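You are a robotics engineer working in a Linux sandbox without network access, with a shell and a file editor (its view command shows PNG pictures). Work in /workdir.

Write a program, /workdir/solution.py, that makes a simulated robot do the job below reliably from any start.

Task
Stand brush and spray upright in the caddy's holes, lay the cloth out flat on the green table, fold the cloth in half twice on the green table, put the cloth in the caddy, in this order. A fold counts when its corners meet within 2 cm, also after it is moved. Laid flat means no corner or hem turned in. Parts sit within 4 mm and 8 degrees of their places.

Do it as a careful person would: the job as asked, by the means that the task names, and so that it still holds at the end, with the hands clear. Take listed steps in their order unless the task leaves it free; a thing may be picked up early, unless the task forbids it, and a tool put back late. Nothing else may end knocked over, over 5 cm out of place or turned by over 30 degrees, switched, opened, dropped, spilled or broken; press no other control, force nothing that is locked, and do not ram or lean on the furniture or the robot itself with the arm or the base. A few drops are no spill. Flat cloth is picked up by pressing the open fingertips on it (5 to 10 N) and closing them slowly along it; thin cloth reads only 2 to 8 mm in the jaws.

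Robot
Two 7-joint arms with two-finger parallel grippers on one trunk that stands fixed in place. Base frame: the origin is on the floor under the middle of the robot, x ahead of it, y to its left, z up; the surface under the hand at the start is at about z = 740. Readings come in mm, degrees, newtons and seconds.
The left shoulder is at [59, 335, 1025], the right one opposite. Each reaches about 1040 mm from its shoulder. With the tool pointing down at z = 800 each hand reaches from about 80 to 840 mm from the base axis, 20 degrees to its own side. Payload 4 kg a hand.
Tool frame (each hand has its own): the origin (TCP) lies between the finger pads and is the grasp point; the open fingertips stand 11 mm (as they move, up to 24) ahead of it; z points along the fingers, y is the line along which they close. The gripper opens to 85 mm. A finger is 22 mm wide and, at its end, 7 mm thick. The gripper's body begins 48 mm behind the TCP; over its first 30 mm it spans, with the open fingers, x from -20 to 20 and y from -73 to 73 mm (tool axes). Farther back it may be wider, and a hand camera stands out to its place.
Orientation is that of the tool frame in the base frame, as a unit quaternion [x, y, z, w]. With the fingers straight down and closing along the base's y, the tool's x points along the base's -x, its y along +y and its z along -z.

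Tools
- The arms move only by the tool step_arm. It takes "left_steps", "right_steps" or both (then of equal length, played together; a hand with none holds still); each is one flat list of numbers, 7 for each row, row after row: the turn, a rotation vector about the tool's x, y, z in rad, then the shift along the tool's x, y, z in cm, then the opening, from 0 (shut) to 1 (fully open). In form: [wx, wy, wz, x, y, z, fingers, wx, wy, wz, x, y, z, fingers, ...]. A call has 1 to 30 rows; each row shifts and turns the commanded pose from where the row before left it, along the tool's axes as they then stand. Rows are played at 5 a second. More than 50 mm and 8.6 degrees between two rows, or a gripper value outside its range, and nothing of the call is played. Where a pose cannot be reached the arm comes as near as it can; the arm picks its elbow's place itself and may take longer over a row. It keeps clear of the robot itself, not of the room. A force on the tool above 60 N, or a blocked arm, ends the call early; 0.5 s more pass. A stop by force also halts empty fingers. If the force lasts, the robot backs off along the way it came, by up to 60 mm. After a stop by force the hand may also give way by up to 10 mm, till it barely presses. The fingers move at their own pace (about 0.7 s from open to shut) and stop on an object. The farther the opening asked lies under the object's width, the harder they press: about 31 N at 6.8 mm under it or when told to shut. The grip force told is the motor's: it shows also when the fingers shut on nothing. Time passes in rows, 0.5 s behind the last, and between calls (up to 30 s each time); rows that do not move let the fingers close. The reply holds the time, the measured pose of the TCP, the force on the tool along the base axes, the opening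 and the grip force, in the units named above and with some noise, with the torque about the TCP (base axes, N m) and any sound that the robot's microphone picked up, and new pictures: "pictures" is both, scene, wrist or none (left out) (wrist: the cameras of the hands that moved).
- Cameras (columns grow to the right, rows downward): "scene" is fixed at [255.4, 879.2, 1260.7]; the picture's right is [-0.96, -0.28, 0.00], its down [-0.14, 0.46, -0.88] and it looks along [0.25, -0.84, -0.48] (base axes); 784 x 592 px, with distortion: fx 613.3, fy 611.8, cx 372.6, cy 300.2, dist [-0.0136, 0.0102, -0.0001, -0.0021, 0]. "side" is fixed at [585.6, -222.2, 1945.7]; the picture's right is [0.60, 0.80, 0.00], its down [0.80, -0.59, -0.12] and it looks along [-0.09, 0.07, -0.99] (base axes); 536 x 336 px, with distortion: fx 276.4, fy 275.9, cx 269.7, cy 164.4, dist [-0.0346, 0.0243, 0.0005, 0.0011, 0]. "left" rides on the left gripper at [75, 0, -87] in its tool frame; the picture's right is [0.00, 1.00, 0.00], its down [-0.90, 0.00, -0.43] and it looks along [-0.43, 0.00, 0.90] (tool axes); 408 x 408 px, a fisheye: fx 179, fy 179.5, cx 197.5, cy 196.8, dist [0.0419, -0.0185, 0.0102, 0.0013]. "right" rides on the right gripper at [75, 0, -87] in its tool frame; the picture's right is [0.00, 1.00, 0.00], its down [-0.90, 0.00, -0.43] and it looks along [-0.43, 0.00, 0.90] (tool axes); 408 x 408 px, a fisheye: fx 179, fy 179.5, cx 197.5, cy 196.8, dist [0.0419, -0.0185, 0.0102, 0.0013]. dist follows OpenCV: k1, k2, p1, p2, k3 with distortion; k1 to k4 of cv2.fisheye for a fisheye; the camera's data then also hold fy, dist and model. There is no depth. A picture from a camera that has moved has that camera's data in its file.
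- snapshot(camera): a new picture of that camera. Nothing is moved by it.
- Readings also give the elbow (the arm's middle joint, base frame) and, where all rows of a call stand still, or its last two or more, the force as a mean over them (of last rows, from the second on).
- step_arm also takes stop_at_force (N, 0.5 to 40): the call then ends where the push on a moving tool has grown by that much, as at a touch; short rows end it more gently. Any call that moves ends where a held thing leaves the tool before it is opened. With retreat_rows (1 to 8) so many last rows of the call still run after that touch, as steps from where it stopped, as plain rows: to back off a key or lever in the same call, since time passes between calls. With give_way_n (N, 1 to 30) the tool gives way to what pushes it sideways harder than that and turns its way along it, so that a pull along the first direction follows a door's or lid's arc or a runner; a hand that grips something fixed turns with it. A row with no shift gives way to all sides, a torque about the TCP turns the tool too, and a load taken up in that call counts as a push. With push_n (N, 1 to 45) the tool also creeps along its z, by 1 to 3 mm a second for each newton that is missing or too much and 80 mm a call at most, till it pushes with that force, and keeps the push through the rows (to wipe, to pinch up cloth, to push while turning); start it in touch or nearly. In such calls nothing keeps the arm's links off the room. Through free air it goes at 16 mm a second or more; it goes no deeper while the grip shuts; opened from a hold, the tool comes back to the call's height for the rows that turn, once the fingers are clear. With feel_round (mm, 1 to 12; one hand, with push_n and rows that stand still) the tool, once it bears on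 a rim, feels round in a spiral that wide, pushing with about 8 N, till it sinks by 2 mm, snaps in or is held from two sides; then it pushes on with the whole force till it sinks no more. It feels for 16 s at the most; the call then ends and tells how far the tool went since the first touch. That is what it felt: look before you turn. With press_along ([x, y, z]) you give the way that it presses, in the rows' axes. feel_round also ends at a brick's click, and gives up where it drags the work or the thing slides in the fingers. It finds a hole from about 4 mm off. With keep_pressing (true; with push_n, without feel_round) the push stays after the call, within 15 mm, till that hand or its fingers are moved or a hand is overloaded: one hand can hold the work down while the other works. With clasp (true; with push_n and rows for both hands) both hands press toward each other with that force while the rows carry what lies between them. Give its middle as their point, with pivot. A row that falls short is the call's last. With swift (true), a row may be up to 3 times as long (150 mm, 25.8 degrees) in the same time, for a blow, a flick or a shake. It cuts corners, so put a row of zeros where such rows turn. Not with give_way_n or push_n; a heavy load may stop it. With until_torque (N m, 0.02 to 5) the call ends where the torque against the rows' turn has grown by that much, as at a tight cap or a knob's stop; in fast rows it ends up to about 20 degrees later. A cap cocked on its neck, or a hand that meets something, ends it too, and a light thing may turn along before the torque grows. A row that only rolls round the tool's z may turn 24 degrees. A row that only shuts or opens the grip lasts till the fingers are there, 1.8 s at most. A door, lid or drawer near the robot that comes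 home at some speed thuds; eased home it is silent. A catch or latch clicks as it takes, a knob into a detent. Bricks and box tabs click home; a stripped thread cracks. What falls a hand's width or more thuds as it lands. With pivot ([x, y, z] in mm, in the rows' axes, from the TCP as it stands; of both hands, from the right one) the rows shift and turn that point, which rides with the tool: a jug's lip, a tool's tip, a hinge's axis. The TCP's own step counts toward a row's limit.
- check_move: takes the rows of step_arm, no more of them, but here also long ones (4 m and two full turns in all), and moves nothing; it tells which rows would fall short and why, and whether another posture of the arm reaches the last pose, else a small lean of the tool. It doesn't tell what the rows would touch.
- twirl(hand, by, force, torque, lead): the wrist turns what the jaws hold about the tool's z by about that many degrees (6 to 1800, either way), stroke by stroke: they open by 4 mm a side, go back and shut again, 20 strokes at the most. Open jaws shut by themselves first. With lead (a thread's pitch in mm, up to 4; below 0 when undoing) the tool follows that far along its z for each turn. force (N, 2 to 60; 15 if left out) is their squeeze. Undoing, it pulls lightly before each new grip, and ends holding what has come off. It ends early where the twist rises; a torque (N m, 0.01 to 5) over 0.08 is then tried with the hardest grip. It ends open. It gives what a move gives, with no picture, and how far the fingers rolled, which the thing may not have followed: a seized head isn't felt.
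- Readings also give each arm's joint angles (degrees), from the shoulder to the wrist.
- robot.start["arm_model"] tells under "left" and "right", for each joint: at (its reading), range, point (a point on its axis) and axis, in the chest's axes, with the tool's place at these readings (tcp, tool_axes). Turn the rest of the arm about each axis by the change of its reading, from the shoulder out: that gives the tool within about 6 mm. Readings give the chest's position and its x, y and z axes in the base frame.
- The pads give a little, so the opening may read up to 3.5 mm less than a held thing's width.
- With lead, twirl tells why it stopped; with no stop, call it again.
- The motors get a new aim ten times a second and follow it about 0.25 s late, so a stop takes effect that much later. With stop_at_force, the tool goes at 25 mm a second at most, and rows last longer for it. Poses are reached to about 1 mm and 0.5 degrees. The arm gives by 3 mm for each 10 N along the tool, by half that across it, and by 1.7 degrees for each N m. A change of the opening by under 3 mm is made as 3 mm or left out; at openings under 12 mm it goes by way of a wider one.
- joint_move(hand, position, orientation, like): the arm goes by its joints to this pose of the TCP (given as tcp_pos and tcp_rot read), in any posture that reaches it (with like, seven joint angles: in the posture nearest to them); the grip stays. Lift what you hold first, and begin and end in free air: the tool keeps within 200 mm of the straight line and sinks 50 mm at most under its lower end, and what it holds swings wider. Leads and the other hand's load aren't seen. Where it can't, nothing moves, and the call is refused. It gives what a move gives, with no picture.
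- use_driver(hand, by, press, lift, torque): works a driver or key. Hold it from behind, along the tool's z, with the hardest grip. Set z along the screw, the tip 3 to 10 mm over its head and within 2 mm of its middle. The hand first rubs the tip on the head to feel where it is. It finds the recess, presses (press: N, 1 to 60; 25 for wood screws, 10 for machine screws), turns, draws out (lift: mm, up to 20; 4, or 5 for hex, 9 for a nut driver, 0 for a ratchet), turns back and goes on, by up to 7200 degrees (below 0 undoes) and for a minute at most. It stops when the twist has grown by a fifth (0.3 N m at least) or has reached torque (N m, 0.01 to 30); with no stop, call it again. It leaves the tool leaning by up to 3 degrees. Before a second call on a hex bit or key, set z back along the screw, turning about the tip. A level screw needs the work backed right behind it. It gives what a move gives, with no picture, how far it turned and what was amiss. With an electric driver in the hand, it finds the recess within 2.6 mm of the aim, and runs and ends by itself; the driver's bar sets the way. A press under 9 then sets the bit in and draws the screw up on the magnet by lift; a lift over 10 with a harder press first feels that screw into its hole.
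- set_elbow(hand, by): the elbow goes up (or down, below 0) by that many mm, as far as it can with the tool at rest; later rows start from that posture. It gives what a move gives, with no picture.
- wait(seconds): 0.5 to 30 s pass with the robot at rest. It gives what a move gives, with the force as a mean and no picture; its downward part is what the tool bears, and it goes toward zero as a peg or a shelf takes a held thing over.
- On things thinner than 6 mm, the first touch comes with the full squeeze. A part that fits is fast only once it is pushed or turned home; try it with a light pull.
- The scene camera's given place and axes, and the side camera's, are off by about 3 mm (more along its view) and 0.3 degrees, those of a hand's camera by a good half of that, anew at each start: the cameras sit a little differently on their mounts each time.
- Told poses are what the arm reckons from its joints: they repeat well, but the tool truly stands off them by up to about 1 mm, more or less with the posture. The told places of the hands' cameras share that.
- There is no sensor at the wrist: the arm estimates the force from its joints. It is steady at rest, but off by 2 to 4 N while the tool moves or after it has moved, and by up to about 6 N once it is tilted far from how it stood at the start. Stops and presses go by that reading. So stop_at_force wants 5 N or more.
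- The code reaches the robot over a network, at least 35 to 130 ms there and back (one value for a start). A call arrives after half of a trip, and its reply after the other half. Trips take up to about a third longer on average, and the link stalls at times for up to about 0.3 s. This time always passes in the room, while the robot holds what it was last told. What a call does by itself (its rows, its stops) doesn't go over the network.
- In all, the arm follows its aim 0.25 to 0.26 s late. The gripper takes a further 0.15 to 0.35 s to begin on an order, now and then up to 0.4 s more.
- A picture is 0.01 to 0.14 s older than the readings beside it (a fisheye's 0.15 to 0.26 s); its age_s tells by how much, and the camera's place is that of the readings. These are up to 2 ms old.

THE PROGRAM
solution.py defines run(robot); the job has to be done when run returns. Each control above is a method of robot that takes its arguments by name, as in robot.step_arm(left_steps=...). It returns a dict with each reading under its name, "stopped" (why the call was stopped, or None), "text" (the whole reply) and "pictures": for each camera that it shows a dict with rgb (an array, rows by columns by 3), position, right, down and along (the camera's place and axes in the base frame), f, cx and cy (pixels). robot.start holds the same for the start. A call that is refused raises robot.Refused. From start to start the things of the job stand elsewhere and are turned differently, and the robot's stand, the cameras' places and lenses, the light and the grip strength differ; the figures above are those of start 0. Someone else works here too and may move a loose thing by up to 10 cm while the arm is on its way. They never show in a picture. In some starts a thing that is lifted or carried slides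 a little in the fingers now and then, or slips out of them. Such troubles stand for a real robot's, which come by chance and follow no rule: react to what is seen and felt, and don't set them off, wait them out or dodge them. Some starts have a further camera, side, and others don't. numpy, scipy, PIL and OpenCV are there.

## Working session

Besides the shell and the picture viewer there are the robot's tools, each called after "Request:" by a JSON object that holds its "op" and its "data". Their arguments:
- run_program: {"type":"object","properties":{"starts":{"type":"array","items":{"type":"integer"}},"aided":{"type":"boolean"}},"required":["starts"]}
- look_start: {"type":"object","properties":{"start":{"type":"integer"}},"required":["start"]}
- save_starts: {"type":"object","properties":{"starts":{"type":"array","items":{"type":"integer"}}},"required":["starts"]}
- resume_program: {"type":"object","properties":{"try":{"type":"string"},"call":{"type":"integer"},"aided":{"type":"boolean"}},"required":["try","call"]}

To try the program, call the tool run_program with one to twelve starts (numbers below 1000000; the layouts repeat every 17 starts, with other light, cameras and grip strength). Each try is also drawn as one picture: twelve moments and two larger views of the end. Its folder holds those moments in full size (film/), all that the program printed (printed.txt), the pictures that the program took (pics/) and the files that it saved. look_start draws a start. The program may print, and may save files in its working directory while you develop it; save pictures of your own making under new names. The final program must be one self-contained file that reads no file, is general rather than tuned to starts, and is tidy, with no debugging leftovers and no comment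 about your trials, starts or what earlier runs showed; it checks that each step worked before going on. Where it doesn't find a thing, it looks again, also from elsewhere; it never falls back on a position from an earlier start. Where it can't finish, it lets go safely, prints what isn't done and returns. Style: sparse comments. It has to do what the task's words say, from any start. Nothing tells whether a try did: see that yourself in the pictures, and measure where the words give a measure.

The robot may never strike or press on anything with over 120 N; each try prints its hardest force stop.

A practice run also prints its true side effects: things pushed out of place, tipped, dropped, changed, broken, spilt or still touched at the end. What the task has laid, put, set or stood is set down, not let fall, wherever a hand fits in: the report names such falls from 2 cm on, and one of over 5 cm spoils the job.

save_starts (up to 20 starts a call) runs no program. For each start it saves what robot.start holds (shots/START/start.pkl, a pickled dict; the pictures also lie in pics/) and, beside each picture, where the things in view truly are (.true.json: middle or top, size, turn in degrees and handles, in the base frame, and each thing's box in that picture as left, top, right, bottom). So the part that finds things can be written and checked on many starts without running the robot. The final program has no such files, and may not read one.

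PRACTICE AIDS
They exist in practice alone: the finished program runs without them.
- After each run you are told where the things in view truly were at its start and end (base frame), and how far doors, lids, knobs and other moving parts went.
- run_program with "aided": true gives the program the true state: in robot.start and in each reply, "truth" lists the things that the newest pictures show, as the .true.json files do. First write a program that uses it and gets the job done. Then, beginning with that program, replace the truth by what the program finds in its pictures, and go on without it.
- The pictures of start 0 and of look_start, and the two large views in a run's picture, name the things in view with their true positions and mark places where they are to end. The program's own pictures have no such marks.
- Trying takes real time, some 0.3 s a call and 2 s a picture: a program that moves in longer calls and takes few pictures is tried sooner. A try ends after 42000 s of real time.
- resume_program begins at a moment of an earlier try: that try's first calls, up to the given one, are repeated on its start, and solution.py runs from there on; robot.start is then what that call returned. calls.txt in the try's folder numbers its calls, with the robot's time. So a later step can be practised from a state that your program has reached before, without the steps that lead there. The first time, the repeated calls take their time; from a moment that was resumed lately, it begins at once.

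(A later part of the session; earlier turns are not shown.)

```bash
cd /workdir && cat dev/base.py dev/motion.py dev/geom.py dev/shape.py
```

```text
import math
import numpy as np
import cv2
from scipy import ndimage
from scipy.spatial.transform import Rotation as Rot

HANDS = ("left", "right")
UP = np.array([0.0, 0.0, 1.0])
R_DOWN = np.diag([-1.0, 1.0, -1.0])
TOP = 740.0
SIDE = 315.0


def vec(*a):
    return np.array(a, float)


def unit(v):
    v = np.asarray(v, float)
    return v / (np.linalg.norm(v) + 1e-12)


def norm(v):
    return float(np.linalg.norm(v))


def rot(axis, deg):
    return Rot.from_rotvec(unit(axis) * math.radians(deg)).as_matrix()


def tints(f):
    """Lightness, and by what shares of it green exceeds red and blue."""
    s = f.sum(-1) + 30
    return s, (f[..., 1] - f[..., 0]) / s, (f[..., 1] - f[..., 2]) / s


def balanced(rgb):
    """The picture with the camera's cast taken out, so that the table always has the same green."""
    f = np.array(rgb, np.float32)
    smooth = cv2.GaussianBlur(f, (0, 0), 1.0)
    s, r, b = tints(smooth)
    table = smooth[(r + b > 0.075) & (r + b < 0.19) & (np.abs(r - b) < 0.15) & (s > 150)]
    if len(table) < 500:
        return f
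    gain = vec(132, 160, 133) / np.median(table, 0)
    return np.minimum(f * gain, 255 * gain.min()).astype(np.float32)


class Cam:
    def __init__(self, pic):
        self.rgb = balanced(pic["rgb"])
        self.p = np.array(pic["position"], float)
        u, _, vt = np.linalg.svd(np.array([pic["right"], pic["down"], pic["along"]], float))
        self.R = u @ vt
        self.f = np.array([pic["f"], pic.get("fy", pic["f"])], float)
        self.c = np.array([pic["cx"], pic["cy"]], float)
        self.fish = pic.get("model") == "fisheye"
        self.k = np.zeros(5)
        k = np.ravel(pic.get("dist", []))
        self.k[:len(k)] = k
        self.h, self.w = self.rgb.shape[:2]

    def _bend(self, t):
        k, s = self.k, t * t
        return t * (1 + s * (k[0] + s * (k[1] + s * (k[2] + s * k[3]))))

    def _warp(self, xy):
        k = self.k
        x, y = xy[..., 0], xy[..., 1]
        s = np.minimum(x * x + y * y, 3.0)
        g = 1 + s * (k[0] + s * (k[1] + s * k[4]))
        return np.stack([x * g + 2 * k[2] * x * y + k[3] * (s + 2 * x * x),
                         y * g + k[2] * (s + 2 * y * y) + 2 * k[3] * x * y], -1)

    def project(self, P):
        q = (np.asarray(P, float) - self.p) @ self.R.T
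        if self.fish:
            r = np.hypot(q[..., 0], q[..., 1]) + 1e-9
            xy = q[..., :2] * (self._bend(np.minimum(np.arctan2(r, q[..., 2]), 1.6)) / r)[..., None]
        else:
            xy = self._warp(q[..., :2] / np.maximum(q[..., 2:], 1e-3))
        return xy * self.f + self.c

    def rays(self, uv):
        xy = (np.asarray(uv, float) - self.c) / self.f
        if self.fish:
            r = np.hypot(xy[..., 0], xy[..., 1]) + 1e-9
            grid = np.linspace(0, 1.7, 600)
            t = np.interp(r, self._bend(grid), grid)
            q = np.concatenate([xy * (np.sin(t) / r)[..., None], np.cos(t)[..., None]], -1)
        else:
            g = xy.copy()
            for _ in range(6):
                g += xy - self._warp(g)
            q = np.concatenate([g, np.ones_like(g[..., :1])], -1)
            q /= np.linalg.norm(q, axis=-1, keepdims=True)
        return q @ self.R

    def on_plane(self, uv, z):
        d = self.rays(uv)
        return self.p + d * ((z - self.p[2]) / np.minimum(d[..., 2], -1e-3))[..., None]


SHOULDER = {"left": vec(59, 335), "right": vec(59, -335)}
OUT = {"left": 1, "right": -1}
INWARD = {"left": 270, "right": 90}
REST = {"rows": 2}


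def pose_rot(a):
    lean = Rot.from_rotvec(np.radians([a[2], a[1], 0.0])).as_matrix()
    return rot(UP, a[0]) @ R_DOWN @ lean


def pose_angles(R, near):
    z = R.T @ -UP
    s = math.hypot(z[0], z[1])
    t = math.degrees(math.atan2(s, z[2])) / max(s, 1e-9)
    pitch, roll = -z[0] * t, z[1] * t
    flat = R @ pose_rot((0, pitch, roll)).T
    yaw = math.degrees(math.atan2(flat[1, 0], flat[0, 0]))
    return vec(near + (yaw - near + 180) % 360 - 180, pitch, roll)


def to(p=None, a=None, w=None):
    return {"p": p, "a": a, "w": w}


class Arms:
    def __init__(self, robot):
        self.robot = robot
        self.p, self.R, self.a, self.w = {}, {}, {h: vec(0, 0, 0) for h in HANDS}, {}
        self.read(robot.start)
        for h in HANDS:
            self.w[h] = min(85.0, self.width(h))
            az = self.azimuth(h, self.p[h])
            j7 = self.last[h + "_joint angles"][6] * (1 if h == "left" else -1)
            self.a[h] = pose_angles(self.R[h], az + 180 - j7)

    @staticmethod
    def azimuth(h, p):
        d = p[:2] - SHOULDER[h]
        return math.degrees(math.atan2(d[1], d[0]))

    def read(self, r):
        self.last = r
        for h in HANDS:
            self.p[h] = vec(*r[h + "_tcp_pos"])
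            self.R[h] = Rot.from_quat(r[h + "_tcp_rot"]).as_matrix()
            self.a[h] = pose_angles(self.R[h], self.a[h][0])
        return r

    def width(self, h):
        return self.last[h + "_width"]

    def force(self, h):
        return vec(*self.last[h + "_force"])

    def look(self, name):
        return Cam(self.robot.snapshot(camera=name)["pictures"][name])

    def move(self, *legs, speed=230.0, **opts):
        """Each leg is a dict of hand -> to(...), with optional 'rows' or 'speed'."""
        hands = [h for h in HANDS if any(h in leg for leg in legs)]
        at = {h: (self.p[h], self.a[h], self.w[h]) for h in hands}
        path = {h: [] for h in hands}
        for leg in legs:
            goal, n = {}, leg.get("rows", 1)
            for h in hands:
                t = leg.get(h, to())
                p = at[h][0] if t["p"] is None else np.array(t["p"], float)
                a = at[h][1] if t["a"] is None else np.pad(np.ravel(t["a"]).astype(float), (0, 3))[:3]
                goal[h] = (p, a, at[h][2] if t["w"] is None else t["w"])
                n = max(n, math.ceil(norm(p - at[h][0]) / min(47.0, leg.get("speed", speed) / 5)),
                        math.ceil((norm(a[1:] - at[h][1][1:]) ** 2 * 1.2 + (a[0] - at[h][1][0]) ** 2) ** 0.5 / 7.6))
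            for h in hands:
                for i in range(1, n + 1):
                    path[h].append(tuple(u + (v - u) * i / n for u, v in zip(at[h], goal[h])))
            at = goal
        total = len(path[hands[0]])
        size = math.ceil(total / math.ceil(total / 30))
        prev = {h: (self.p[h], self.R[h]) for h in hands}
        for k in range(0, total, size):
            steps = {}
            for h in hands:
                p0, R0 = prev[h]
                rows = []
                for p, a, w in path[h][k:k + size]:
                    R = pose_rot(a)
                    turn, shift = Rot.from_matrix(R0.T @ R).as_rotvec(), R0.T @ (p - p0) / 10
                    rows += [*turn, *shift, min(1.0, max(0.0, w / 85))]
                    p0, R0 = p, R
                prev[h] = (p0, R0)
                steps[h + "_steps"] = [round(float(x), 5) for x in rows]
            r = self.robot.step_arm(**steps, **opts)
            for h in hands:
                _, self.a[h], self.w[h] = path[h][min(total, k + size) - 1]
            self.read(r)
            if r["stopped"]:
                break
        return r


TIP = 24.0


def P(xy, z):
    return vec(xy[0], xy[1], z)


def heading(d):
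    return math.degrees(math.atan2(d[1], d[0]))


def toward(deg):
    return vec(math.cos(math.radians(deg)), math.sin(math.radians(deg)))


def wrap(deg):
    return (deg + 180) % 360 - 180


def perp(d):
    return vec(-d[1], d[0])


def other(h):
    return "right" if h == "left" else "left"


def leaned(yaw, lean):
    """Angles of a tool whose fingers point along the horizontal vector lean, by its length in degrees."""
    t = pose_rot((yaw, 0, 0)).T @ P(lean, 0)
    return vec(yaw, t[0], -t[1])


def in_reach(h, tip, a):
    z = pose_rot(a)[:, 2]
    d = tip - (310 + TIP) * z - P(SHOULDER[h], 1025)
    L = norm(d)
    if not 265 < L < 715:
        return False
    rise = math.asin(d[2] / L) - math.acos((L * L + 314 ** 2 - 421 ** 2) / (2 * L * 314))
    return P(unit(d[:2]) * math.cos(rise), math.sin(rise)) @ z > math.cos(math.radians(110))


def tip_to(h, tip, yaw, w=None, lean=(0, 0)):
    """Fingertips to a point; the tool leans outward or inward as far as the reach asks for."""
    out = unit(tip[:2] - SHOULDER[h])
    ways = (leaned(yaw, vec(*lean) + out * deg) for deg in sorted(range(-24, 64, 3), key=abs))
    a = next((a for a in ways if in_reach(h, tip, a)), leaned(yaw, vec(*lean)))
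    return to(tip - TIP * pose_rot(a)[:, 2], a, w)


def yaw_margin(h, xy, yaw):
    return 180 - abs(yaw - Arms.azimuth(h, xy) - 180)


def pick_yaw(h, xy, yaw, step=180, then=None, now=None, shun=()):
    """Of the equivalent yaws, one that keeps the camera off the shunned places and the wrist off its ends,
    also after a later (place, turn)."""
    def worth(y):
        m = yaw_margin(h, xy, y)
        if then is not None:
            m = min(m, yaw_margin(h, then[0], y + then[1]))
        blocked = any(norm(xy[:2] - toward(y) * 75 - p) < 60 for p in shun)
        return min(m, 30) - (0 if now is None else abs(y - now) / 20) + m / 100 - 25 * blocked
    return max((yaw % step + step * k for k in range(-360 // step, 720 // step)), key=worth)


def plan_grid(box, z, res):
    X, Y = np.meshgrid(np.arange(box[0], box[1], res), np.arange(box[2], box[3], res), indexing="ij")
    return np.stack([X, Y, np.full(X.shape, z)], -1)


def plan_view(cam, box, z, res=1.0):
    uv = cam.project(plan_grid(box, z, res)).astype(np.float32)
    return cv2.remap(cam.rgb, uv[..., 0], uv[..., 1], cv2.INTER_LINEAR)


def blueness(f):
    s = f.sum(-1) + 30
    return np.minimum((f[..., 2] - f[..., 1]) / s, (f[..., 2] - f[..., 0]) / s - 0.04)


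def disc(r):
    return cv2.getStructuringElement(cv2.MORPH_ELLIPSE, (2 * r + 1, 2 * r + 1))


def fit_line(q):
    m = q.mean(0)
    d = np.linalg.eigh(np.cov((q - m).T))[1][:, 1]
    return m, d * (1 if d @ (q[-1] - q[0]) >= 0 else -1)


def cross_lines(a, b):
    return a[0] + a[1] * np.linalg.solve(np.array([a[1], -b[1]]).T, b[0] - a[0])[0]


class Corner:
    def __init__(self, c, seen, i):
        n = len(c)
        self.i, self.sides, self.runs, lines = i, [], [], []
        for sg in (1, -1):
            q = c[(i + sg * np.arange(5, min(310, n // 2))) % n]
            k = 12
            while k + 4 <= len(q):
                m, d = fit_line(q[:k + 4])
                if np.abs((q[:k + 4] - m) @ perp(d)).max() > 1.3 + k / 60:
                    break
                k += 4
            lines.append(fit_line(q[:min(k, 45)]))
            self.sides.append(lines[-1][1])
            self.runs.append(k + 5)
        self.angle = math.degrees(math.acos(np.clip(self.sides[0] @ self.sides[1], -1, 1)))
        self.tip, self.blunt = c[i], 8.0
        if 25 < self.angle < 150:
            x = cross_lines(*lines)
            self.blunt = float(np.linalg.norm(c[(i + np.arange(-8, 9)) % n] - x, axis=1).min())
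            if self.blunt < 7:
                self.tip = x
        self.inward = unit(perp(self.sides[0]) - perp(self.sides[1]) + self.sides[0] + self.sides[1])
        self.seen = bool(seen[(i + np.arange(-25, 26)) % n].all())
        self.worth = (math.exp(-((self.angle - 89) / 16) ** 2) * min(1, min(self.runs) / 55) ** 1.5
                      * (0.7 + 0.3 * min(1, max(self.runs) / 80)) / (1 + (self.blunt / 5.5) ** 4) * self.seen)


class Shape:
    """The cloth's outline on the table's plane, with its corners."""

    def __init__(self, cam, box, z):
        self.origin = vec(box[0], box[2])
        self.image = cv2.GaussianBlur(plan_view(cam, box, z), (0, 0), 1.0)
        blue = blueness(self.image) > 0.048
        mask = cv2.morphologyEx(blue.astype(np.uint8), cv2.MORPH_CLOSE, disc(1))
        found = cv2.findContours(mask, cv2.RETR_EXTERNAL, cv2.CHAIN_APPROX_NONE)[0]
        best = max(found, key=cv2.contourArea, default=None)
        self.area = 0.0 if best is None else cv2.contourArea(best)
        self.corners, self.whole = [], False
        if self.area < 600:
            self.area = 0.0
            return
        self.mask = cv2.drawContours(np.zeros_like(mask), [best], -1, 1, -1)
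        c = best[:, 0, ::-1].astype(float)
        if np.sum(c[:, 0] * np.roll(c[:, 1], -1) - c[:, 1] * np.roll(c[:, 0], -1)) < 0:
            c = c[::-1]
        c = sum(np.roll(c, k, 0) for k in (-1, 0, 1)) / 3
        c = np.r_[c, c[:1]]
        s = np.r_[0, np.cumsum(np.linalg.norm(np.diff(c, axis=0), axis=1))]
        c = np.stack([np.interp(np.arange(0, s[-1]), s, c[:, k]) for k in (0, 1)], -1)
        light = self.image.sum(-1)
        hidden = (light < 0.3 * np.median(light[light > 90])) & (cv2.dilate(self.mask, disc(2)) == 0)
        hidden[[0, -1]] = hidden[:, [0, -1]] = True
        hidden = cv2.dilate(hidden.astype(np.uint8), disc(9))
        seen = hidden[tuple(np.round(c).astype(int).T)] == 0
        self.whole = bool(seen.all())
        self.c = c = c + self.origin
        self.centre = np.argwhere(self.mask).mean(0) + self.origin
        a, b = np.roll(c, -12, 0) - c, np.roll(c, 12, 0) - c
        inner = np.degrees(np.arctan2(a[:, 0] * b[:, 1] - a[:, 1] * b[:, 0], (a * b).sum(1))) % 360
        least = np.min([np.roll(inner, k) for k in range(-9, 10)], 0)
        self.corners = [Corner(c, seen, i) for i in np.flatnonzero((inner == least) & (inner < 145))]

    def covers(self, pts):
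        k = np.round(np.asarray(pts) - self.origin).astype(int).reshape(-1, 2)
        inside = ((k >= 0) & (k < self.mask.shape)).all(1)
        return np.where(inside, self.mask[tuple(np.clip(k, 0, np.array(self.mask.shape) - 1).T)], 0)

    def footing(self, xy, yaw, width):
        """The smaller share of a fingertip that would stand on cloth."""
        d = toward(yaw)
        along = np.arange(-10, 11, 2.0)[:, None] * d
        return min(self.covers(xy + along + perp(d) * s * (width / 2 + 3.5)).mean() for s in (1, -1))

    def rim(self, xy, inward):
        """Where a line through a point near the outline enters the cloth."""
        line = xy + np.arange(-20, 25, 0.5)[:, None] * inward
        return line[np.argmax(self.covers(line))]

    def beyond(self, earlier, around):
        """The area near a place that lies outside an earlier outline."""
        if not self.area:
            return math.inf
        outside = np.argwhere(self.mask > cv2.dilate(earlier.mask, disc(11))) + self.origin
        return int((np.linalg.norm(outside - around, axis=1) < 190).sum())

    def middle_lines(self):
        corners = self.quad()[0]
        middles = (corners + np.roll(corners, 1, 0)) / 2
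        return [(middles[k], middles[k - 2]) for k in range(4)]

    def diagonals(self):
        """The ways out to the corners of the smallest box round it, counterclockwise."""
        box = cv2.boxPoints(cv2.minAreaRect(self.c.astype(np.float32))).astype(float)
        box = box[np.argsort([heading(p - box.mean(0)) for p in box])]
        return [unit(unit(box[k] - box[k - 1]) + unit(box[k] - box[k - 3])) for k in range(4)]

    def quad(self):
        """The four outermost corners, counterclockwise, and how far the outline strays from their sides."""
        pts = []
        for out in self.diagonals():
            p = self.c[np.argmax(self.c @ out)]
            near = self.c[np.linalg.norm(self.c - p, axis=1) < 22]
            boxed = sum(d * (near @ d).max() for d in (unit(out + perp(out)), unit(out - perp(out))))
            pts.append(next((q.tip for q in self.corners if norm(q.tip - p) < 8 and q.angle < 108 and q.blunt < 7), boxed))
        pts = np.array(pts)
        poly = pts.astype(np.float32)
        stray = max(abs(cv2.pointPolygonTest(poly, (float(x), float(y)), True)) for x, y in self.c[::3])
        return pts, stray

    def blunt_corners(self):
        """For each corner: the middle of its outermost part, the way out, and the length missing from a square tip."""
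        found = []
        for out in self.diagonals():
            depth = self.c @ out
            across = self.c[depth > depth.max() - 12] @ perp(out)
            found.append((out * depth.max() + perp(out) * (across.max() + across.min()) / 2, out, np.ptp(across) / 2 - 14))
        return found

    def chords(self):
        """From rim to rim along the hems and through the middle: the end, the way out, the start. Each comes both ways."""
        corners, found = self.quad()[0], []
        for k in (0, 1):
            a, b, c, d = np.roll(corners, k, 0)
            for t in (0.06, 0.5, 0.94):
                p, q = a + (d - a) * t, b + (c - b) * t
                line = p + np.arange(-40, norm(q - p) + 40)[:, None] * unit(q - p)
                line = line[self.covers(line) > 0]
                if len(line) > 1:
                    found += [(line[-1], unit(q - p), line[0]), (line[0], unit(p - q), line[-1])]
        return found
```

```bash
cd /workdir && cat dev/see.py dev/hang.py dev/hands.py
```

```text
# ---------------------------------------------------------------- seeing the solid things

def ramp(x, lo, hi):
    return np.clip((x - lo) / (hi - lo), 0, 1)


def climb(worth, x, steps, rounds):
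    """Coordinate search with steps that halve."""
    x, best = np.array(x, float), worth(x)
    for k in range(rounds):
        for _ in range(6):
            start = best
            for move in np.r_[np.diag(steps), -np.diag(steps)] / 2 ** k:
                value = worth(x + move)
                if value > best:
                    x, best = x + move, value
            if best == start:
                break
    return x, best


class Sight:
    """A picture sorted into colours."""

    def __init__(self, cam, gripping=False):
        self.cam = cam
        f = cv2.GaussianBlur(cam.rgb, (0, 0), 0.7)
        s, r, b = tints(f)
        self.green = ramp(r, 0.02, 0.045) * ramp(b, 0, 0.025) * ramp(f[..., 0], 40, 85)
        self.white = ramp(r, 0.045, 0.025) * ramp(np.abs(r) + np.abs(b), 0.1, 0.06) * ramp(f[..., 0], 90, 130)
        teal = ramp(r, 0.08, 0.18) * ramp(r * s, 25, 45) * ramp(b, -0.05, -0.02) * ramp(b, 0.11, 0.08)
        black = ramp(f[..., 1], 105, 55) * ramp(r * s, 45, 30) * ramp(b * s, -15, -5)
        brown = ramp(r, 0, -0.04) * ramp(r, -0.2, -0.15) * ramp(b, 0.01, 0.03) * ramp(s, 420, 360)
        self.gain = {"white": self.white - self.green, "teal": teal - self.green - 0.3 * self.white,
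                     "black": black - self.green - self.white, "brown": brown - self.green - self.white}
        self.bare = ramp(blueness(f), 0.06, 0.03)
        if cam.fish and not gripping:
            u, v = ((np.arange(n) - c) / cam.f[0] for n, c in zip((cam.w, cam.h), cam.c))
            fingers = ((v[:, None] > 0.09) & (np.abs(u) > 0.29)) | (v[:, None] > 0.5)
            for gain in self.gain.values():
                gain[fingers & (gain > 0)] = 0

    def plan(self, layer, box, z, res):
        uv = self.cam.project(plan_grid(box, z, res)).astype(np.float32)
        return cv2.remap(layer, uv[..., 0], uv[..., 1], cv2.INTER_LINEAR)

    def spots(self, colour, z):
        """Where the patches of a colour would lie at a height, the largest first."""
        _, _, stats, centres = cv2.connectedComponentsWithStats((self.gain[colour] > 0.5).astype(np.uint8))
        order = [k for k in np.argsort(-stats[:, 4]) if k and stats[k, 4] > 8]
        return self.cam.on_plane(centres[order], z)[:, :2]

    def match(self, solids, fine=4):
        """The number of pixels that bear out these convex solids, and the number that they cover where no cloth is."""
        solids = sorted(solids, key=lambda s: -norm(s[0].mean(0) - self.cam.p))
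        shapes = [self.cam.project(pts) for pts, _ in solids]
        lo = np.clip(np.concatenate(shapes).min(0), 0, (self.cam.w, self.cam.h)).astype(int)
        hi = np.clip(np.concatenate(shapes).max(0) + 2, 0, (self.cam.w, self.cam.h)).astype(int)
        if (hi <= lo).any():
            return 0.0, 0.0
        drawn = np.zeros((hi - lo)[::-1] * fine, np.uint8)
        for k, uv in enumerate(shapes, 1):
            corners = np.round(((uv - lo + 0.5) * fine - 0.5) * 16).astype(np.int32)
            cv2.fillConvexPoly(drawn, cv2.convexHull(corners), k, shift=4)
        good = whole = 0.0
        for k, (_, colour) in enumerate(solids, 1):
            if colour:
                cover = cv2.resize((drawn == k).astype(np.uint8) * 255, tuple(map(int, hi - lo)), interpolation=cv2.INTER_AREA) / 255
                good += float((cover * self.gain[colour][lo[1]:hi[1], lo[0]:hi[0]]).sum())
                whole += float((cover * self.bare[lo[1]:hi[1], lo[0]:hi[0]]).sum())
        return good, whole


def borne_out(sights, solids):
    return sum(s.match(solids)[0] for s in sights)


def share_seen(sights, solids):
    return max(good / (whole + 1.0) for good, whole in (s.match(solids) for s in sights))


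def find_table(sights):
    """Near, far, right and left edge of the green top."""
    box, res = (100, 1150, -750, 750), 4
    green = np.max([s.plan(s.green, box, TOP, res) for s in sights], 0) > 0.6
    green = cv2.morphologyEx(green.astype(np.uint8), cv2.MORPH_OPEN, disc(2))
    n, labels, stats, _ = cv2.connectedComponentsWithStats(green)
    if n < 2 or stats[1:, 4].max() * res ** 2 < 2 * SIDE ** 2:
        return None
    green = labels == 1 + np.argmax(stats[1:, 4])
    xs, ys = (np.flatnonzero(n > 0.3 * n.max()) * res for n in (green.sum(1), green.sum(0)))
    return box[0] + int(xs[0]), box[0] + int(xs[-1]), box[2] + int(ys[0]), box[2] + int(ys[-1])


class Caddy:
    """A square tray with a block on one side, in which are the two holes."""
    HALF, WALL, FLOOR, BLOCK, REACH, APART = 107.5, 22.0, 4.0, 34.0, 132.5, 40.0

    def __init__(self, x, y, yaw):
        self.centre, self.yaw = vec(x, y), yaw

    def at(self, ahead, left):
        d = toward(self.yaw)
        return self.centre + d * ahead + perp(d) * left

    def hole(self, side):
        return self.at(self.REACH, side * self.APART)

    def room(self, xy):
        """How far a place lies outside the tray; below 0 within it."""
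        d = toward(self.yaw)
        return max(abs((xy - self.centre) @ d), abs((xy - self.centre) @ perp(d))) - self.HALF

    def solids(self):
        boxes = ((-self.HALF, self.HALF, self.HALF, self.WALL), (self.HALF, self.HALF + 50, 75, self.BLOCK))
        return [(np.array([P(self.at(a, b), TOP + z) for a in np.linspace(a0, a1, 4) for b in np.linspace(-w, w, 4) for z in (0, top)]),
                 "white") for a0, a1, w, top in boxes]

    def refit(self, sight):
        x, _ = climb(lambda x: sight.match(Caddy(*x).solids(), 2)[0], (*self.centre, self.yaw), (6, 6, 3), 4)
        return Caddy(*x)

    @staticmethod
    def find(sight, box):
        white = ndimage.binary_fill_holes(sight.plan(sight.white, box, TOP + 20, 3) > 0.5)
        white = cv2.morphologyEx(white.astype(np.uint8), cv2.MORPH_OPEN, disc(6))
        guesses = []
        for c in cv2.findContours(white, cv2.RETR_EXTERNAL, cv2.CHAIN_APPROX_SIMPLE)[0]:
            if cv2.contourArea(c) * 9 > 15000:
                xy, _, yaw = cv2.minAreaRect((c[:, 0, ::-1] * 3 + vec(box[0], box[2])).astype(np.float32))
                guesses += [Caddy(*(xy - 25 * toward(a)), wrap(a)).refit(sight) for a in yaw + 90 * np.arange(4)]
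        best = max(guesses, key=lambda c: share_seen([sight], c.solids()), default=None)
        return best if best and share_seen([sight], best.solids()) > 0.7 else None


def find_hole(cam, near, radii):
    """Middle, radius and clearness of the round dark hole near a place on the caddy's block."""
    res, span = 0.5, max(radii) + 11
    box = (near[0] - span, near[0] + span, near[1] - span, near[1] + span)
    light = cv2.GaussianBlur(np.log(plan_view(cam, box, TOP + Caddy.BLOCK, res).sum(-1) + 30), (0, 0), 1.0)
    best = None
    for radius in radii:
        n = int(radius / res) + 5
        out = np.hypot(*np.mgrid[-n:n + 1, -n:n + 1]) * res - radius
        inner, outer = np.exp(-(out + 1) ** 2), np.exp(-(out - 1) ** 2)
        edge = cv2.matchTemplate(light, (outer / outer.sum() - inner / inner.sum()).astype(np.float32), cv2.TM_CCORR)
        edge = cv2.resize(edge, None, fx=5, fy=5, interpolation=cv2.INTER_CUBIC)
        k = np.array(np.unravel_index(edge.argmax(), edge.shape))
        if best is None or edge.max() > best[2]:
            best = (near - span + ((k - 2) / 5 + n) * res, radius, float(edge.max()))
    return best


class Item:
    """A round thing, as sections (from, radius, to, radius, colour) along its axis."""

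    def __init__(self, name, bore, grip, heel, mark, sections):
        self.name, self.bore, self.grip, self.heel, self.mark, self.sections = name, bore, grip, heel, mark, sections
        self.radius, self.length = sections[0][1], sections[-1][2]

    def solids(self, foot, axis=UP, sunk=0):
        u = unit(np.cross(axis, vec(0.3, 0.5, 0.4)))
        turn = np.linspace(0, 2 * math.pi, 20, endpoint=False)[:, None]
        ring = np.cos(turn) * u + np.sin(turn) * np.cross(axis, u)
        return [(np.r_[foot + axis * max(a, sunk) + ring * ra, foot + axis * b + ring * rb], colour)
                for a, ra, b, rb, colour in self.sections]

    def pose(self, x):
        """Foot and axis: (x, y) stands for upright, (x, y, heading) for lying with its middle there."""
        if len(x) == 2:
            return P(x, TOP), UP
        axis = P(toward(x[2]), 0)
        return P(x, TOP + self.radius) - axis * self.length / 2, axis

    def refit(self, sights, x):
        return climb(lambda x: borne_out(sights, self.solids(*self.pose(x))), x, (4, 4, 10)[:len(x)], 5)

    def foot_seen(self, cam, guess):
        """Where the foot is, from the edge of the lower end against a lighter ground."""
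        red = cv2.GaussianBlur(cam.rgb[..., 0].copy(), (0, 0), 0.6)
        spread = math.acos(self.radius / norm((cam.p - guess)[:2]))
        turn = math.radians(heading(cam.p - guess)) + spread * np.r_[np.linspace(-1, 1, 25), [-1, 1] * 5]
        out = np.stack([np.cos(turn), np.sin(turn), 0 * turn], -1)
        rim = out * self.radius + np.r_[np.full(25, self.heel), np.linspace(5, 28, 10)][:, None] * UP

        def edge(xy):
            uv = cam.project(P(xy, guess[2]) + np.array([rim + out, rim - out]))
            outside, inside = ndimage.map_coordinates(red, [uv[..., 1], uv[..., 0]], order=1)
            return (outside - inside).mean()
        start = max((guess[:2] + (x, y) for x in range(-9, 10) for y in range(-9, 10)), key=edge)
        return P(climb(edge, start, (0.5, 0.5), 3)[0], guess[2])

    def slip_seen(self, sight, foot, hinge):
        """How far a held thing has slid down, and tilted about the fingers' line, from where its foot should be."""
        def share(x):
            axis = rot(hinge, x[1]) @ UP
            return share_seen([sight], self.solids(foot + UP * self.grip - axis * (self.grip + x[0]), axis))
        return climb(share, (0, 0), (6, 4), 4)

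    def find(self, sights, within):
        colour, height = self.mark
        upright = [xy for s in sights for xy in [p for p in s.spots(colour, TOP + height) if within(p)][:3]]
        lying = [(*(xy - toward(a) * (height - self.length / 2)), a) for s in sights
                 for xy in [p for p in s.spots(colour, TOP + self.radius) if within(p)][:3] for a in range(0, 360, 20)]
        fits = [self.refit(sights, max(guesses, key=lambda x: borne_out(sights, self.solids(*self.pose(x)))))
                for guesses in (upright, lying) if guesses]
        x = max((fit for fit in fits if within(fit[0][:2])), key=lambda fit: fit[1], default=[None])[0]
        return x if x is not None and share_seen(sights, self.solids(*self.pose(x))) > 0.45 else None


BRUSH = Item("brush", bore=13.0, grip=80.0, heel=0.0, mark=("brown", 103),
             sections=[(0, 12, 70, 12, "black"), (70, 12, 82, 12, None), (82, 11, 105, 16, "brown"), (105, 16, 115, 9, "brown")])
SPRAY = Item("spray", bore=17.0, grip=67.0, heel=4.0, mark=("teal", 42),
             sections=[(0, 17, 76, 17, "teal"), (76, 17, 83, 11, "teal"), (83, 11, 112, 11, "white")])


def hanging_tips(cam, top):
    """The lowest tips of the cloth that hangs from top, on the upright plane through top that faces the camera."""
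    side = perp(unit((top - cam.p)[:2]))
    S, Z = np.meshgrid(np.arange(-140.0, 140), np.arange(top[2] - 40, TOP - 40, -1))
    pts = np.concatenate([top[:2] + S[..., None] * side, Z[..., None]], -1)
    uv = cam.project(pts).astype(np.float32)
    f = cv2.GaussianBlur(cv2.remap(cam.rgb, uv[..., 0], uv[..., 1], cv2.INTER_LINEAR), (0, 0), 1.2)
    r, g, b = np.moveaxis(f, -1, 0)
    blue = (blueness(f) > 0.055) & (g - r > 0.4 * (b - r)) & (b > 45)
    labels, n = ndimage.label(cv2.morphologyEx(blue.astype(np.uint8), cv2.MORPH_OPEN, disc(1)))
    sizes = np.bincount(labels.ravel())[1:]
    if not n or sizes.max() < 500:
        return []
    mask = labels == 1 + np.argmax(sizes)
    pale = ((b - r) / (r + g + b + 30) > 0.06) & (b > g) & (b > 70)
    mask = ndimage.binary_dilation(mask, np.array([[0, 0, 0], [0, 1, 0], [1, 1, 1]]), 45, pale)
    depth = np.where(mask.any(0), len(mask) - 1 - np.argmax(mask[::-1], 0), -1)
    tips = {}
    for c in np.argsort(-depth, kind="stable"):
        near = np.arange(max(0, c - 20), min(len(depth), c + 21))
        if depth[c] >= max(depth[near].max(), depth.max() - 45) and all(abs(c - k) > 20 for k in tips):
            tips[c] = pts[depth[c], int(near[depth[near] >= depth[c] - 3].mean())]
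    SHOW.append((f, mask, [(c, depth[c]) for c in tips]))  #D
    return list(tips.values())


def lowest_tip(views, top):
    """The lowest tip that two views, each a camera's place and the tips it sees, agree on."""
    (p, ps), (q, qs) = views
    found = []
    for u in (tip - p for tip in ps):
        for v in (tip - q for tip in qs):
            s, t = np.linalg.lstsq(np.array([u[:2], -v[:2]]).T, (q - p)[:2], rcond=None)[0]
            tip, higher = sorted((p + s * u, q + t * v), key=lambda x: x[2])
            if higher[2] - tip[2] < 45 and norm((tip - top)[:2]) < 130 and tip[2] > TOP + 60:
                found.append((higher[2] + 0.5 * (higher[2] - tip[2]) + 0.1 * norm((tip - top)[:2]), tip))
    return min(found, key=lambda x: x[0], default=[0, None])[1]


# ---------------------------------------------------------------- what all steps share

class Trouble(Exception):
    pass


class Bench(Arms):
    """The robot at its table."""
    caddy = None

    def tip(self, h):
        return self.p[h] + TIP * self.R[h][:, 2]

    def holds(self, h):
        return self.w[h] == 0 and self.width(h) > 0.5

    def on_table(self, xy, margin=0):
        return self.near + margin < xy[0] < self.far - margin and self.right + margin < xy[1] < self.left - margin

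    def park(self, h):
        at = vec(400, self.mid + OUT[h] * 330, TOP + 300)
        return to(at, vec(pick_yaw(h, at, 180 + OUT[h] * 60, now=self.a[h][0]), 0, 0))

    def camera_over(self, h, xy, height, yaw):
        return tip_to(h, P(xy + toward(yaw) * 75, TOP + height - 87 - TIP), yaw, 85)

    def rise(self, hands, height):
        low = {h: to(P(self.p[h], TOP + height)) for h in hands if self.p[h][2] < TOP + height - 10}
        return [low] if low else []

    def raise_elbows(self):
        for h in HANDS:
            if abs(self.last[h + "_joint angles"][2]) > 15:
                self.read(self.robot.set_elbow(hand=h, by=200))

    def untangle(self, h):
        """Bring an empty arm whose wrist has flipped or whose elbow has sunk back to its plain posture."""
        joints = self.last[h + "_joint angles"]
        if joints[5] < 0 or abs(joints[2]) > 50:
            self.move(*self.rise([h], 110), {h: self.park(h)})
            try:
                reply = self.robot.joint_move(hand=h, position=self.p[h].tolist(), like=[5 * OUT[h], 10, 0, 100, 0, 70, -90],
                                              orientation=Rot.from_matrix(pose_rot((INWARD[h], 0, 0))).as_quat().tolist())
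            except self.robot.Refused:
                return
            self.a[h] = vec(INWARD[h], 0, 0)
            self.read(reply)

    def look_around(self, turn=0):
        """Pictures of the whole table, from other places at each turn."""
        x, y = ((530, 0), (620, 60), (440, -50))[turn % 3]
        self.move(*self.rise(HANDS, 220), {"left": self.camera_over("left", vec(x - 30, y + 200), 470, 270),
                                           "right": self.camera_over("right", vec(x, y - 320), 470, 90)}, REST)
        self.sights = [Sight(self.look(name)) for name in ("right", "left", "scene")]

    def find_caddy(self, sights, again=False):
        """Finds the caddy anew, or with again only where it seems moved; gives the picture that shows it."""
        for sight in sights:
            if again and share_seen([sight], self.caddy.solids()) > 0.85:
                return sight
            caddy = self.caddy and self.caddy.refit(sight)
            if not caddy or share_seen([sight], caddy.solids()) < 0.8:
                caddy = Caddy.find(sight, (self.near, self.far, self.right, self.left))
            if caddy:
                self.caddy, self.mid = caddy, max(0, caddy.centre[1] + Caddy.HALF + 215)
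                return sight

    def find_fixtures(self):
        for turn in range(3):
            self.look_around(turn)
            edges = find_table(self.sights[:2])
            if edges:
                self.near, self.far, self.right, self.left = edges
                sight = self.find_caddy(self.sights[:2])
                if sight:
                    break
        else:
            raise Trouble("the table or the caddy is not to be seen")
        bores = {side: find_hole(sight.cam, self.caddy.hole(side), np.arange(11, 20, 0.5))[1] for side in (1, -1)}
        narrow = min(bores, key=bores.get)
        self.side = {BRUSH: narrow, SPRAY: -narrow}
        log("table", edges, "caddy", self.caddy.centre, self.caddy.yaw, bores, "true", T(self.robot, "green table")["top"], T(self.robot, "caddy")["centre"])  #D
```

```bash
cd /workdir && cat dev/items.py dev/mock.py
```

```text
# ---------------------------------------------------------------- brush and spray

CARRY = 48.0


def gap_to_line(p, a, b):
    return norm(a + (b - a) * np.clip((p - a) @ (b - a) / (norm(b - a) ** 2 + 1e-9), 0, 1) - p)


class ItemWork(Bench):
    def locate(self, item):
        for turn in range(4):
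            x = item.find(self.sights, self.on_table) if self.sights else None
            if x is not None:
                return x
            self.look_around(turn)
        raise Trouble(f"the {item.name} is not to be seen")

    def neighbours(self, item):
        return [x[:2] for k, x in self.places.items() if k is not item]

    def setting_yaw(self, h, item):
        yaw = self.caddy.yaw + 90 * self.side[item]
        return pick_yaw(h, self.caddy.hole(self.side[item]), yaw, 360)

    def stance(self, h, item, xy):
        """Yaw and lean for taking an upright thing from above, clear of its neighbour."""
        def worth(a):
            d = toward(a[0])
            room = min([max(abs((n - xy) @ d) - 20 - a[1], abs((n - xy) @ perp(d)) - 65) for n in self.neighbours(item)] + [45])
            return room - a[1] - abs(a[0] - self.setting_yaw(h, item)) / 20
        ways = [vec(yaw, lean, 0) for yaw in range(0, 360, 10) for lean in range(0, 41, 8) if yaw_margin(h, xy, yaw) > 25
                and all(in_reach(h, P(xy, TOP + z), (yaw, lean, 0)) for z in (50, 145))]
        if not ways:
            raise Trouble(f"the {item.name} is out of reach")
        return max(ways, key=worth)

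    def close_look(self, h, item, x, pose):
        """Hover over a thing till it is seen where it was expected; pose gives the hand's angles for a place."""
        for _ in range(4):
            a = pose(x)
            self.move(*self.rise([h], 170), {h: to(P(x, TOP + 170), a, 85)}, REST)
            self.sights = [Sight(self.look(h))]
            seen = item.find(self.sights, self.on_table)
            log("   hover", item.name, x, "->", seen, "true", true_item(self.robot, item))  #D
            if seen is None or len(seen) != len(x):
                return None
            x, moved = seen, norm(seen[:2] - x[:2])
            if moved < 15:
                return x

    def take(self, h, item, xy):
        """Grip an upright thing; gives where its foot is in the tool's frame, as the camera sees it."""
        xy = self.close_look(h, item, xy, lambda xy: self.stance(h, item, xy))
        if xy is None:
            return None
        a, wide = self.a[h].round(), 2 * item.radius + 28
        self.move({h: to(P(xy, TOP + 150), a, wide)})
        stopped = self.move({h: to(P(xy, TOP + item.grip), a)}, stop_at_force=9)["stopped"]
        sight = Sight(self.look(h), gripping=True)
        seen = item.foot_seen(sight.cam, P(xy, TOP))[:2]
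        log("   at grip", xy, "->", seen, share_seen([sight], item.solids(P(seen, TOP))), "true", true_item(self.robot, item))  #D
        if not stopped and norm(seen - xy) < 7 and share_seen([sight], item.solids(P(seen, TOP))) > 0.5:
            self.move({h: to(w=2 * item.radius + 4)}, {h: to(w=2 * item.radius - 9), "rows": 2})
            if self.grips(h, item):
                sight = Sight(self.look(h), gripping=True)
                seen = item.foot_seen(sight.cam, P(self.p[h], TOP))
                log("   gripped", self.p[h], "->", seen, "true", true_item(self.robot, item))  #D
                self.seating = item.slip_seen(sight, seen, self.R[h][:, 1])[0]
                return self.R[h].T @ (seen - self.p[h])
        self.move({h: to(w=wide)}, {"rows": 2}, *self.rise([h], 170))

    def grips(self, h, item):
        return self.w[h] < 2 * item.radius and -5 < self.width(h) - 2 * item.radius < 10

    def carry(self, h, item, xy, a):
        """Take the held thing to a place, low over the table and round its neighbour."""
        here, z = self.p[h][:2], TOP + CARRY + item.grip
        routes = [[xy]] + [[n + toward(k) * 100, xy] for n in self.neighbours(item) for k in range(0, 360, 20)]

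        def cost(route):
            legs = list(zip([here] + route, route))
            room = min([gap_to_line(n, *leg) for n in self.neighbours(item) for leg in legs] + [66])
            return sum(norm(q - p) for p, q in legs) - 20 * room + 500 * (not self.on_table(route[0], 20))
        route = min(routes, key=cost)
        turns = [self.a[h] + (a - self.a[h]) * (k + 1) / len(route) for k in range(len(route))]
        self.move({h: to(P(here, z))}, *[{h: to(P(p, z), turn)} for p, turn in zip(route, turns)], REST, speed=150)
        return self.grips(h, item)

    def has_slipped(self, h, item, foot, sight):
        seating, share = item.slip_seen(sight, self.p[h] + self.R[h] @ foot, self.R[h][:, 1])
        log("   slip", seating - self.seating, share, true_item(self.robot, item))  #D
        return share < 0.45 or (np.abs(seating - self.seating) > (11, 9)).any()

    def sight_hole(self, h, item, foot):
        """Carry the thing beside its hole and find the hole from straight above."""
        lean, side = round(self.a[h][1]), self.side[item]
        for _ in range(4):
            hole, yaw = self.caddy.hole(side), self.setting_yaw(h, item)
            if not self.carry(h, item, hole + toward(yaw) * 56, vec(yaw, lean, 0)):
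                return None
            sight = Sight(self.look(h), gripping=True)
            if self.has_slipped(h, item, foot, sight):
                return None
            if not self.find_caddy([sight]):
                self.find_caddy([Sight(self.look(name)) for name in (other(h), "scene")])
            elif norm(self.caddy.hole(side) - hole) < 12:
                xy, _, clearness = find_hole(sight.cam, self.caddy.hole(side), item.bore + np.arange(-0.75, 0.8, 0.25))
                log("   hole", hole, "->", xy, float(_), clearness, "true", vec(*T(self.robot, "caddy")["centre"][:2]) + vec(107.5, 40 * self.side[item]), true_item(self.robot, item))  #D
                if clearness > 0.2:
                    return xy
        return None

    def seat(self, h, item, hole, foot):
        """Lower the thing into the hole; where it lands on the rim, lift it and try beside."""
        floor, d = TOP + Caddy.FLOOR, toward(self.a[h][0])

        def shift(xy, z):
            return {h: to(P(xy, z) - self.R[h] @ foot)}

        def now():
            return self.p[h] + self.R[h] @ foot
        self.move(shift(hole, TOP + CARRY), REST, speed=120)
        beside = sorted(((1.5 * i, 1.7 * (j + i % 2 / 2)) for i in range(-3, 4) for j in range(-2, 2)),
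                        key=lambda p: math.hypot(p[0], 1.3 * p[1]))
        aim = hole
        for ahead, left in beside[1:16]:
            self.move(shift(aim, floor - 3), stop_at_force=6)
            log("   seat height", now()[2] - floor, "at", now()[:2] - hole)  #D
            if now()[2] < floor + 22 or not self.grips(h, item):
                break
            self.move(shift(hole + d * ahead + perp(d) * left, now()[2] + 4))
            aim = now()
        return now()[2] < floor + 22 and self.grips(h, item)

    def set_down(self, h, item, foot, a):
        """Stand the held thing on a free part of the table and let it go."""
        def shift(z):
            return {h: to(P(spot, TOP + z) - pose_rot(a) @ foot, a)}
        spots = [vec(x, self.mid + y) for x in (640, 690) for y in (-60, -130, 10)]
        spot = max(spots, key=lambda p: min([norm(p - n) for n in self.neighbours(item)] + [150]))
        self.move(*self.rise([h], 240), {other(h): to(vec(300, OUT[other(h)] * 420, TOP + 360))})
        self.move(shift(160), shift(55), speed=150)
        if self.grips(h, item):
            self.move(shift(-8), stop_at_force=6)
        clear = self.p[h] - self.R[h][:, 2] * 60
        self.move({h: to(w=85)}, {"rows": 3}, {h: to(clear)}, {h: to(P(clear, TOP + 230))}, speed=150)

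    def stand_up(self, h, item, x):
        """Take a lying thing across its middle, turn it upright and stand it on the table."""
        def pose(x):
            return vec(pick_yaw(h, x[:2], x[2] + 180, 360), -20, 0)
        x = self.close_look(h, item, x, pose)
        if x is None:
            return
        a, (foot, axis) = pose(x), item.pose(x)
        tip = P(foot + axis * 62, TOP + 7)
        self.move({h: to(tip + UP * 30 - TIP * pose_rot(a)[:, 2], a, 2 * item.radius + 26)})
        self.move({h: to(tip - TIP * pose_rot(a)[:, 2], a)}, stop_at_force=9)
        self.move({h: to(w=2 * item.radius - 9)}, {"rows": 3})
        if self.grips(h, item):
            self.set_down(h, item, self.R[h].T @ (foot - self.p[h]), vec(205, 70, 0))

    def in_hole(self, item, sights):
        solids = item.solids(P(self.caddy.hole(self.side[item]), TOP + Caddy.FLOOR), sunk=Caddy.BLOCK - Caddy.FLOOR)
        log("   in hole?", item.name, share_seen(sights, solids), true_item(self.robot, item))  #D
        return share_seen(sights, solids) > 0.28

    def stand_in_hole(self, item, h="right"):
        for _ in range(6):
            x = self.places[item] = self.locate(item)
            note(self, item.name)  #D
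            if len(x) == 3:
                self.stand_up(h, item, x)
            else:
                foot = self.take(h, item, x)
                hole = None if foot is None else self.sight_hole(h, item, foot)
                if hole is not None and self.seat(h, item, hole, foot):
                    self.move({h: to(w=2 * item.radius + 16)}, {"rows": 2}, *self.rise([h], 180), {h: to(w=85)}, REST, speed=150)
                    sights = [Sight(self.look(h))]
                    self.find_caddy(sights)
                    if self.in_hole(item, sights):
                        self.places[item] = hole
                        return
                elif self.grips(h, item):
                    self.set_down(h, item, foot, self.a[h].copy())
            self.sights = []
        raise Trouble(f"the {item.name} does not stand in its hole")
"""Kinematic stand-in for the robot, to catch coding errors and unreachable poses before a real try."""
import pickle, sys, os, math, numpy as np, cv2
from scipy.spatial.transform import Rotation as Rot
HANDS = ("left", "right")


class Arm:
    def __init__(s, m):
        s.m = {k: np.array(v, float) for k, v in m.items()}
        s.q = s.m["at"].copy()

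    def fk(s, q):
        R, t, pts, axs = np.eye(3), np.array([0, 0, 1024.7]), [], []
        for i in range(7):
            p, a = s.m["point"][i], s.m["axis"][i]
            pts.append(R @ p + t); axs.append(R @ a)
            Ri = Rot.from_rotvec(a / np.linalg.norm(a) * math.radians(q[i] - s.m["at"][i])).as_matrix()
            t = t + R @ (p - Ri @ p); R = R @ Ri
        return R @ s.m["tcp"] + t, R @ s.m["tool_axes"].T, np.array(pts), np.array(axs)

    def go(s, p, R):
        for it in range(40):
            P, Q, pts, axs = s.fk(s.q)
            e = np.r_[p - P, 300 * Rot.from_matrix(R @ Q.T).as_rotvec()]
            if np.abs(e).max() < 0.3: break
            J = np.r_[np.cross(axs, P - pts).T, 300 * axs.T]
            lo, hi = s.m["range"].T
            free = np.where(np.minimum(s.q - lo, hi - s.q) < 8, 0.1, 1.0)
            Jw = J * free
            dq = free * (Jw.T @ np.linalg.solve(Jw @ Jw.T + 30 * np.eye(6), e))
            s.q = np.clip(s.q + np.degrees(dq) / max(1, np.abs(np.degrees(dq)).max() / 6), lo, hi)
        s.pts = np.array([pts[1], pts[3], pts[5], P - 60 * Q[:, 2]])
        return np.linalg.norm(e[:3]), np.degrees(np.linalg.norm(e[3:]) / 300)


def gap(a, b):
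    t = np.linspace(0, 1, 15)[:, None]
    A = np.concatenate([a[i] + (a[i + 1] - a[i]) * t for i in range(3)]); B = np.concatenate([b[i] + (b[i + 1] - b[i]) * t for i in range(3)])
    return np.linalg.norm(A[:, None] - B, axis=2).min() - 92


class Mock:
    class Refused(Exception): pass

    def __init__(s, k, Cam, script):
        s.start = pickle.load(open(f"/workdir/shots/{k}/start.pkl", "rb"))
        s.Cam, s.script, s.t, s.n = Cam, script, 0, 0
        s.arm = {h: Arm(s.start["arm_model"][h]) for h in HANDS}
        s.p = {h: np.array(s.start[h + "_tcp_pos"], float) for h in HANDS}
        s.R = {h: Rot.from_quat(s.start[h + "_tcp_rot"]).as_matrix() for h in HANDS}
        s.w = {h: 85.0 for h in HANDS}
        for h in HANDS: s.arm[h].go(s.p[h], s.R[h])
        s.truth = None

    def reply(s, text=""):
        r = {"time": round(s.t, 1), "stopped": None, "text": text, "pictures": {}, "truth": s.truth}
        for h in HANDS:
            r.update({h + "_tcp_pos": s.p[h].round(1).tolist(), h + "_tcp_rot": Rot.from_matrix(s.R[h]).as_quat().tolist(), h + "_force": [0, 0, 0], h + "_torque": [0, 0, 0],
                      h + "_width": round(max(s.w[h], s.script.held(s, h)), 1), h + "_grasp_force": 20, h + "_joint angles": s.arm[h].q.tolist()})
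        return r

    def step_arm(s, left_steps=None, right_steps=None, **o):
        rows = {h: np.reshape(x, (-1, 7)) for h, x in zip(HANDS, (left_steps, right_steps)) if x is not None}
        n = {len(x) for x in rows.values()}
        assert len(n) == 1 and 1 <= max(n) <= 30
        text = []
        for i in range(max(n)):
            for h, x in rows.items():
                k = 3 if o.get("swift") else 1
                assert np.linalg.norm(x[i, 3:6]) <= 5 * k and np.linalg.norm(x[i, :3]) <= math.radians(8.6 * k) and 0 <= x[i, 6] <= 1, (h, i, x[i])
                s.p[h] = s.p[h] + s.R[h] @ x[i, 3:6] * 10
                s.R[h] = s.R[h] @ Rot.from_rotvec(x[i, :3]).as_matrix()
                s.w[h] = x[i, 6] * 85
                e = s.arm[h].go(s.p[h], s.R[h])
                if e[0] > 2 or e[1] > 1: text.append(f"MOCK {h} row {i} short {e[0]:.0f} mm {e[1]:.0f} deg")
            g = gap(s.arm["left"].pts, s.arm["right"].pts)
            if g < 25: text.append(f"MOCK row {i} arms gap {g:.0f}")
        s.t += max(n) * 0.2 + 0.6
        return s.reply("\n".join(text[:1] + text[1:][-1:]))

    def wait(s, seconds):
        s.t += seconds
        return s.reply()

    def snapshot(s, camera):
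        pic = dict(s.start["pictures"][camera])
        if camera in HANDS:
            R = s.R[camera]
            pic.update(position=s.p[camera] + R @ [75, 0, -87], right=R @ [0, 1, 0], down=R @ [-0.9, 0, -0.43], along=R @ [-0.43, 0, 0.9])
            cam = s.Cam(pic)
            im = np.full((408, 408, 3), (150, 185, 155), np.uint8)
            for poly, colour in s.script.polys(s, cam):
                poly = np.array(poly, float)
                pts = np.concatenate([a + (b - a) * np.linspace(0, 1, 30)[:, None] for a, b in zip(poly, np.roll(poly, -1, 0))])
                cv2.fillPoly(im, [np.round(cam.project(pts) * 16).astype(np.int32)], colour, cv2.LINE_AA, 4)
            pic["rgb"] = im
        r = s.reply(); r["pictures"] = {camera: pic}
        return r
```

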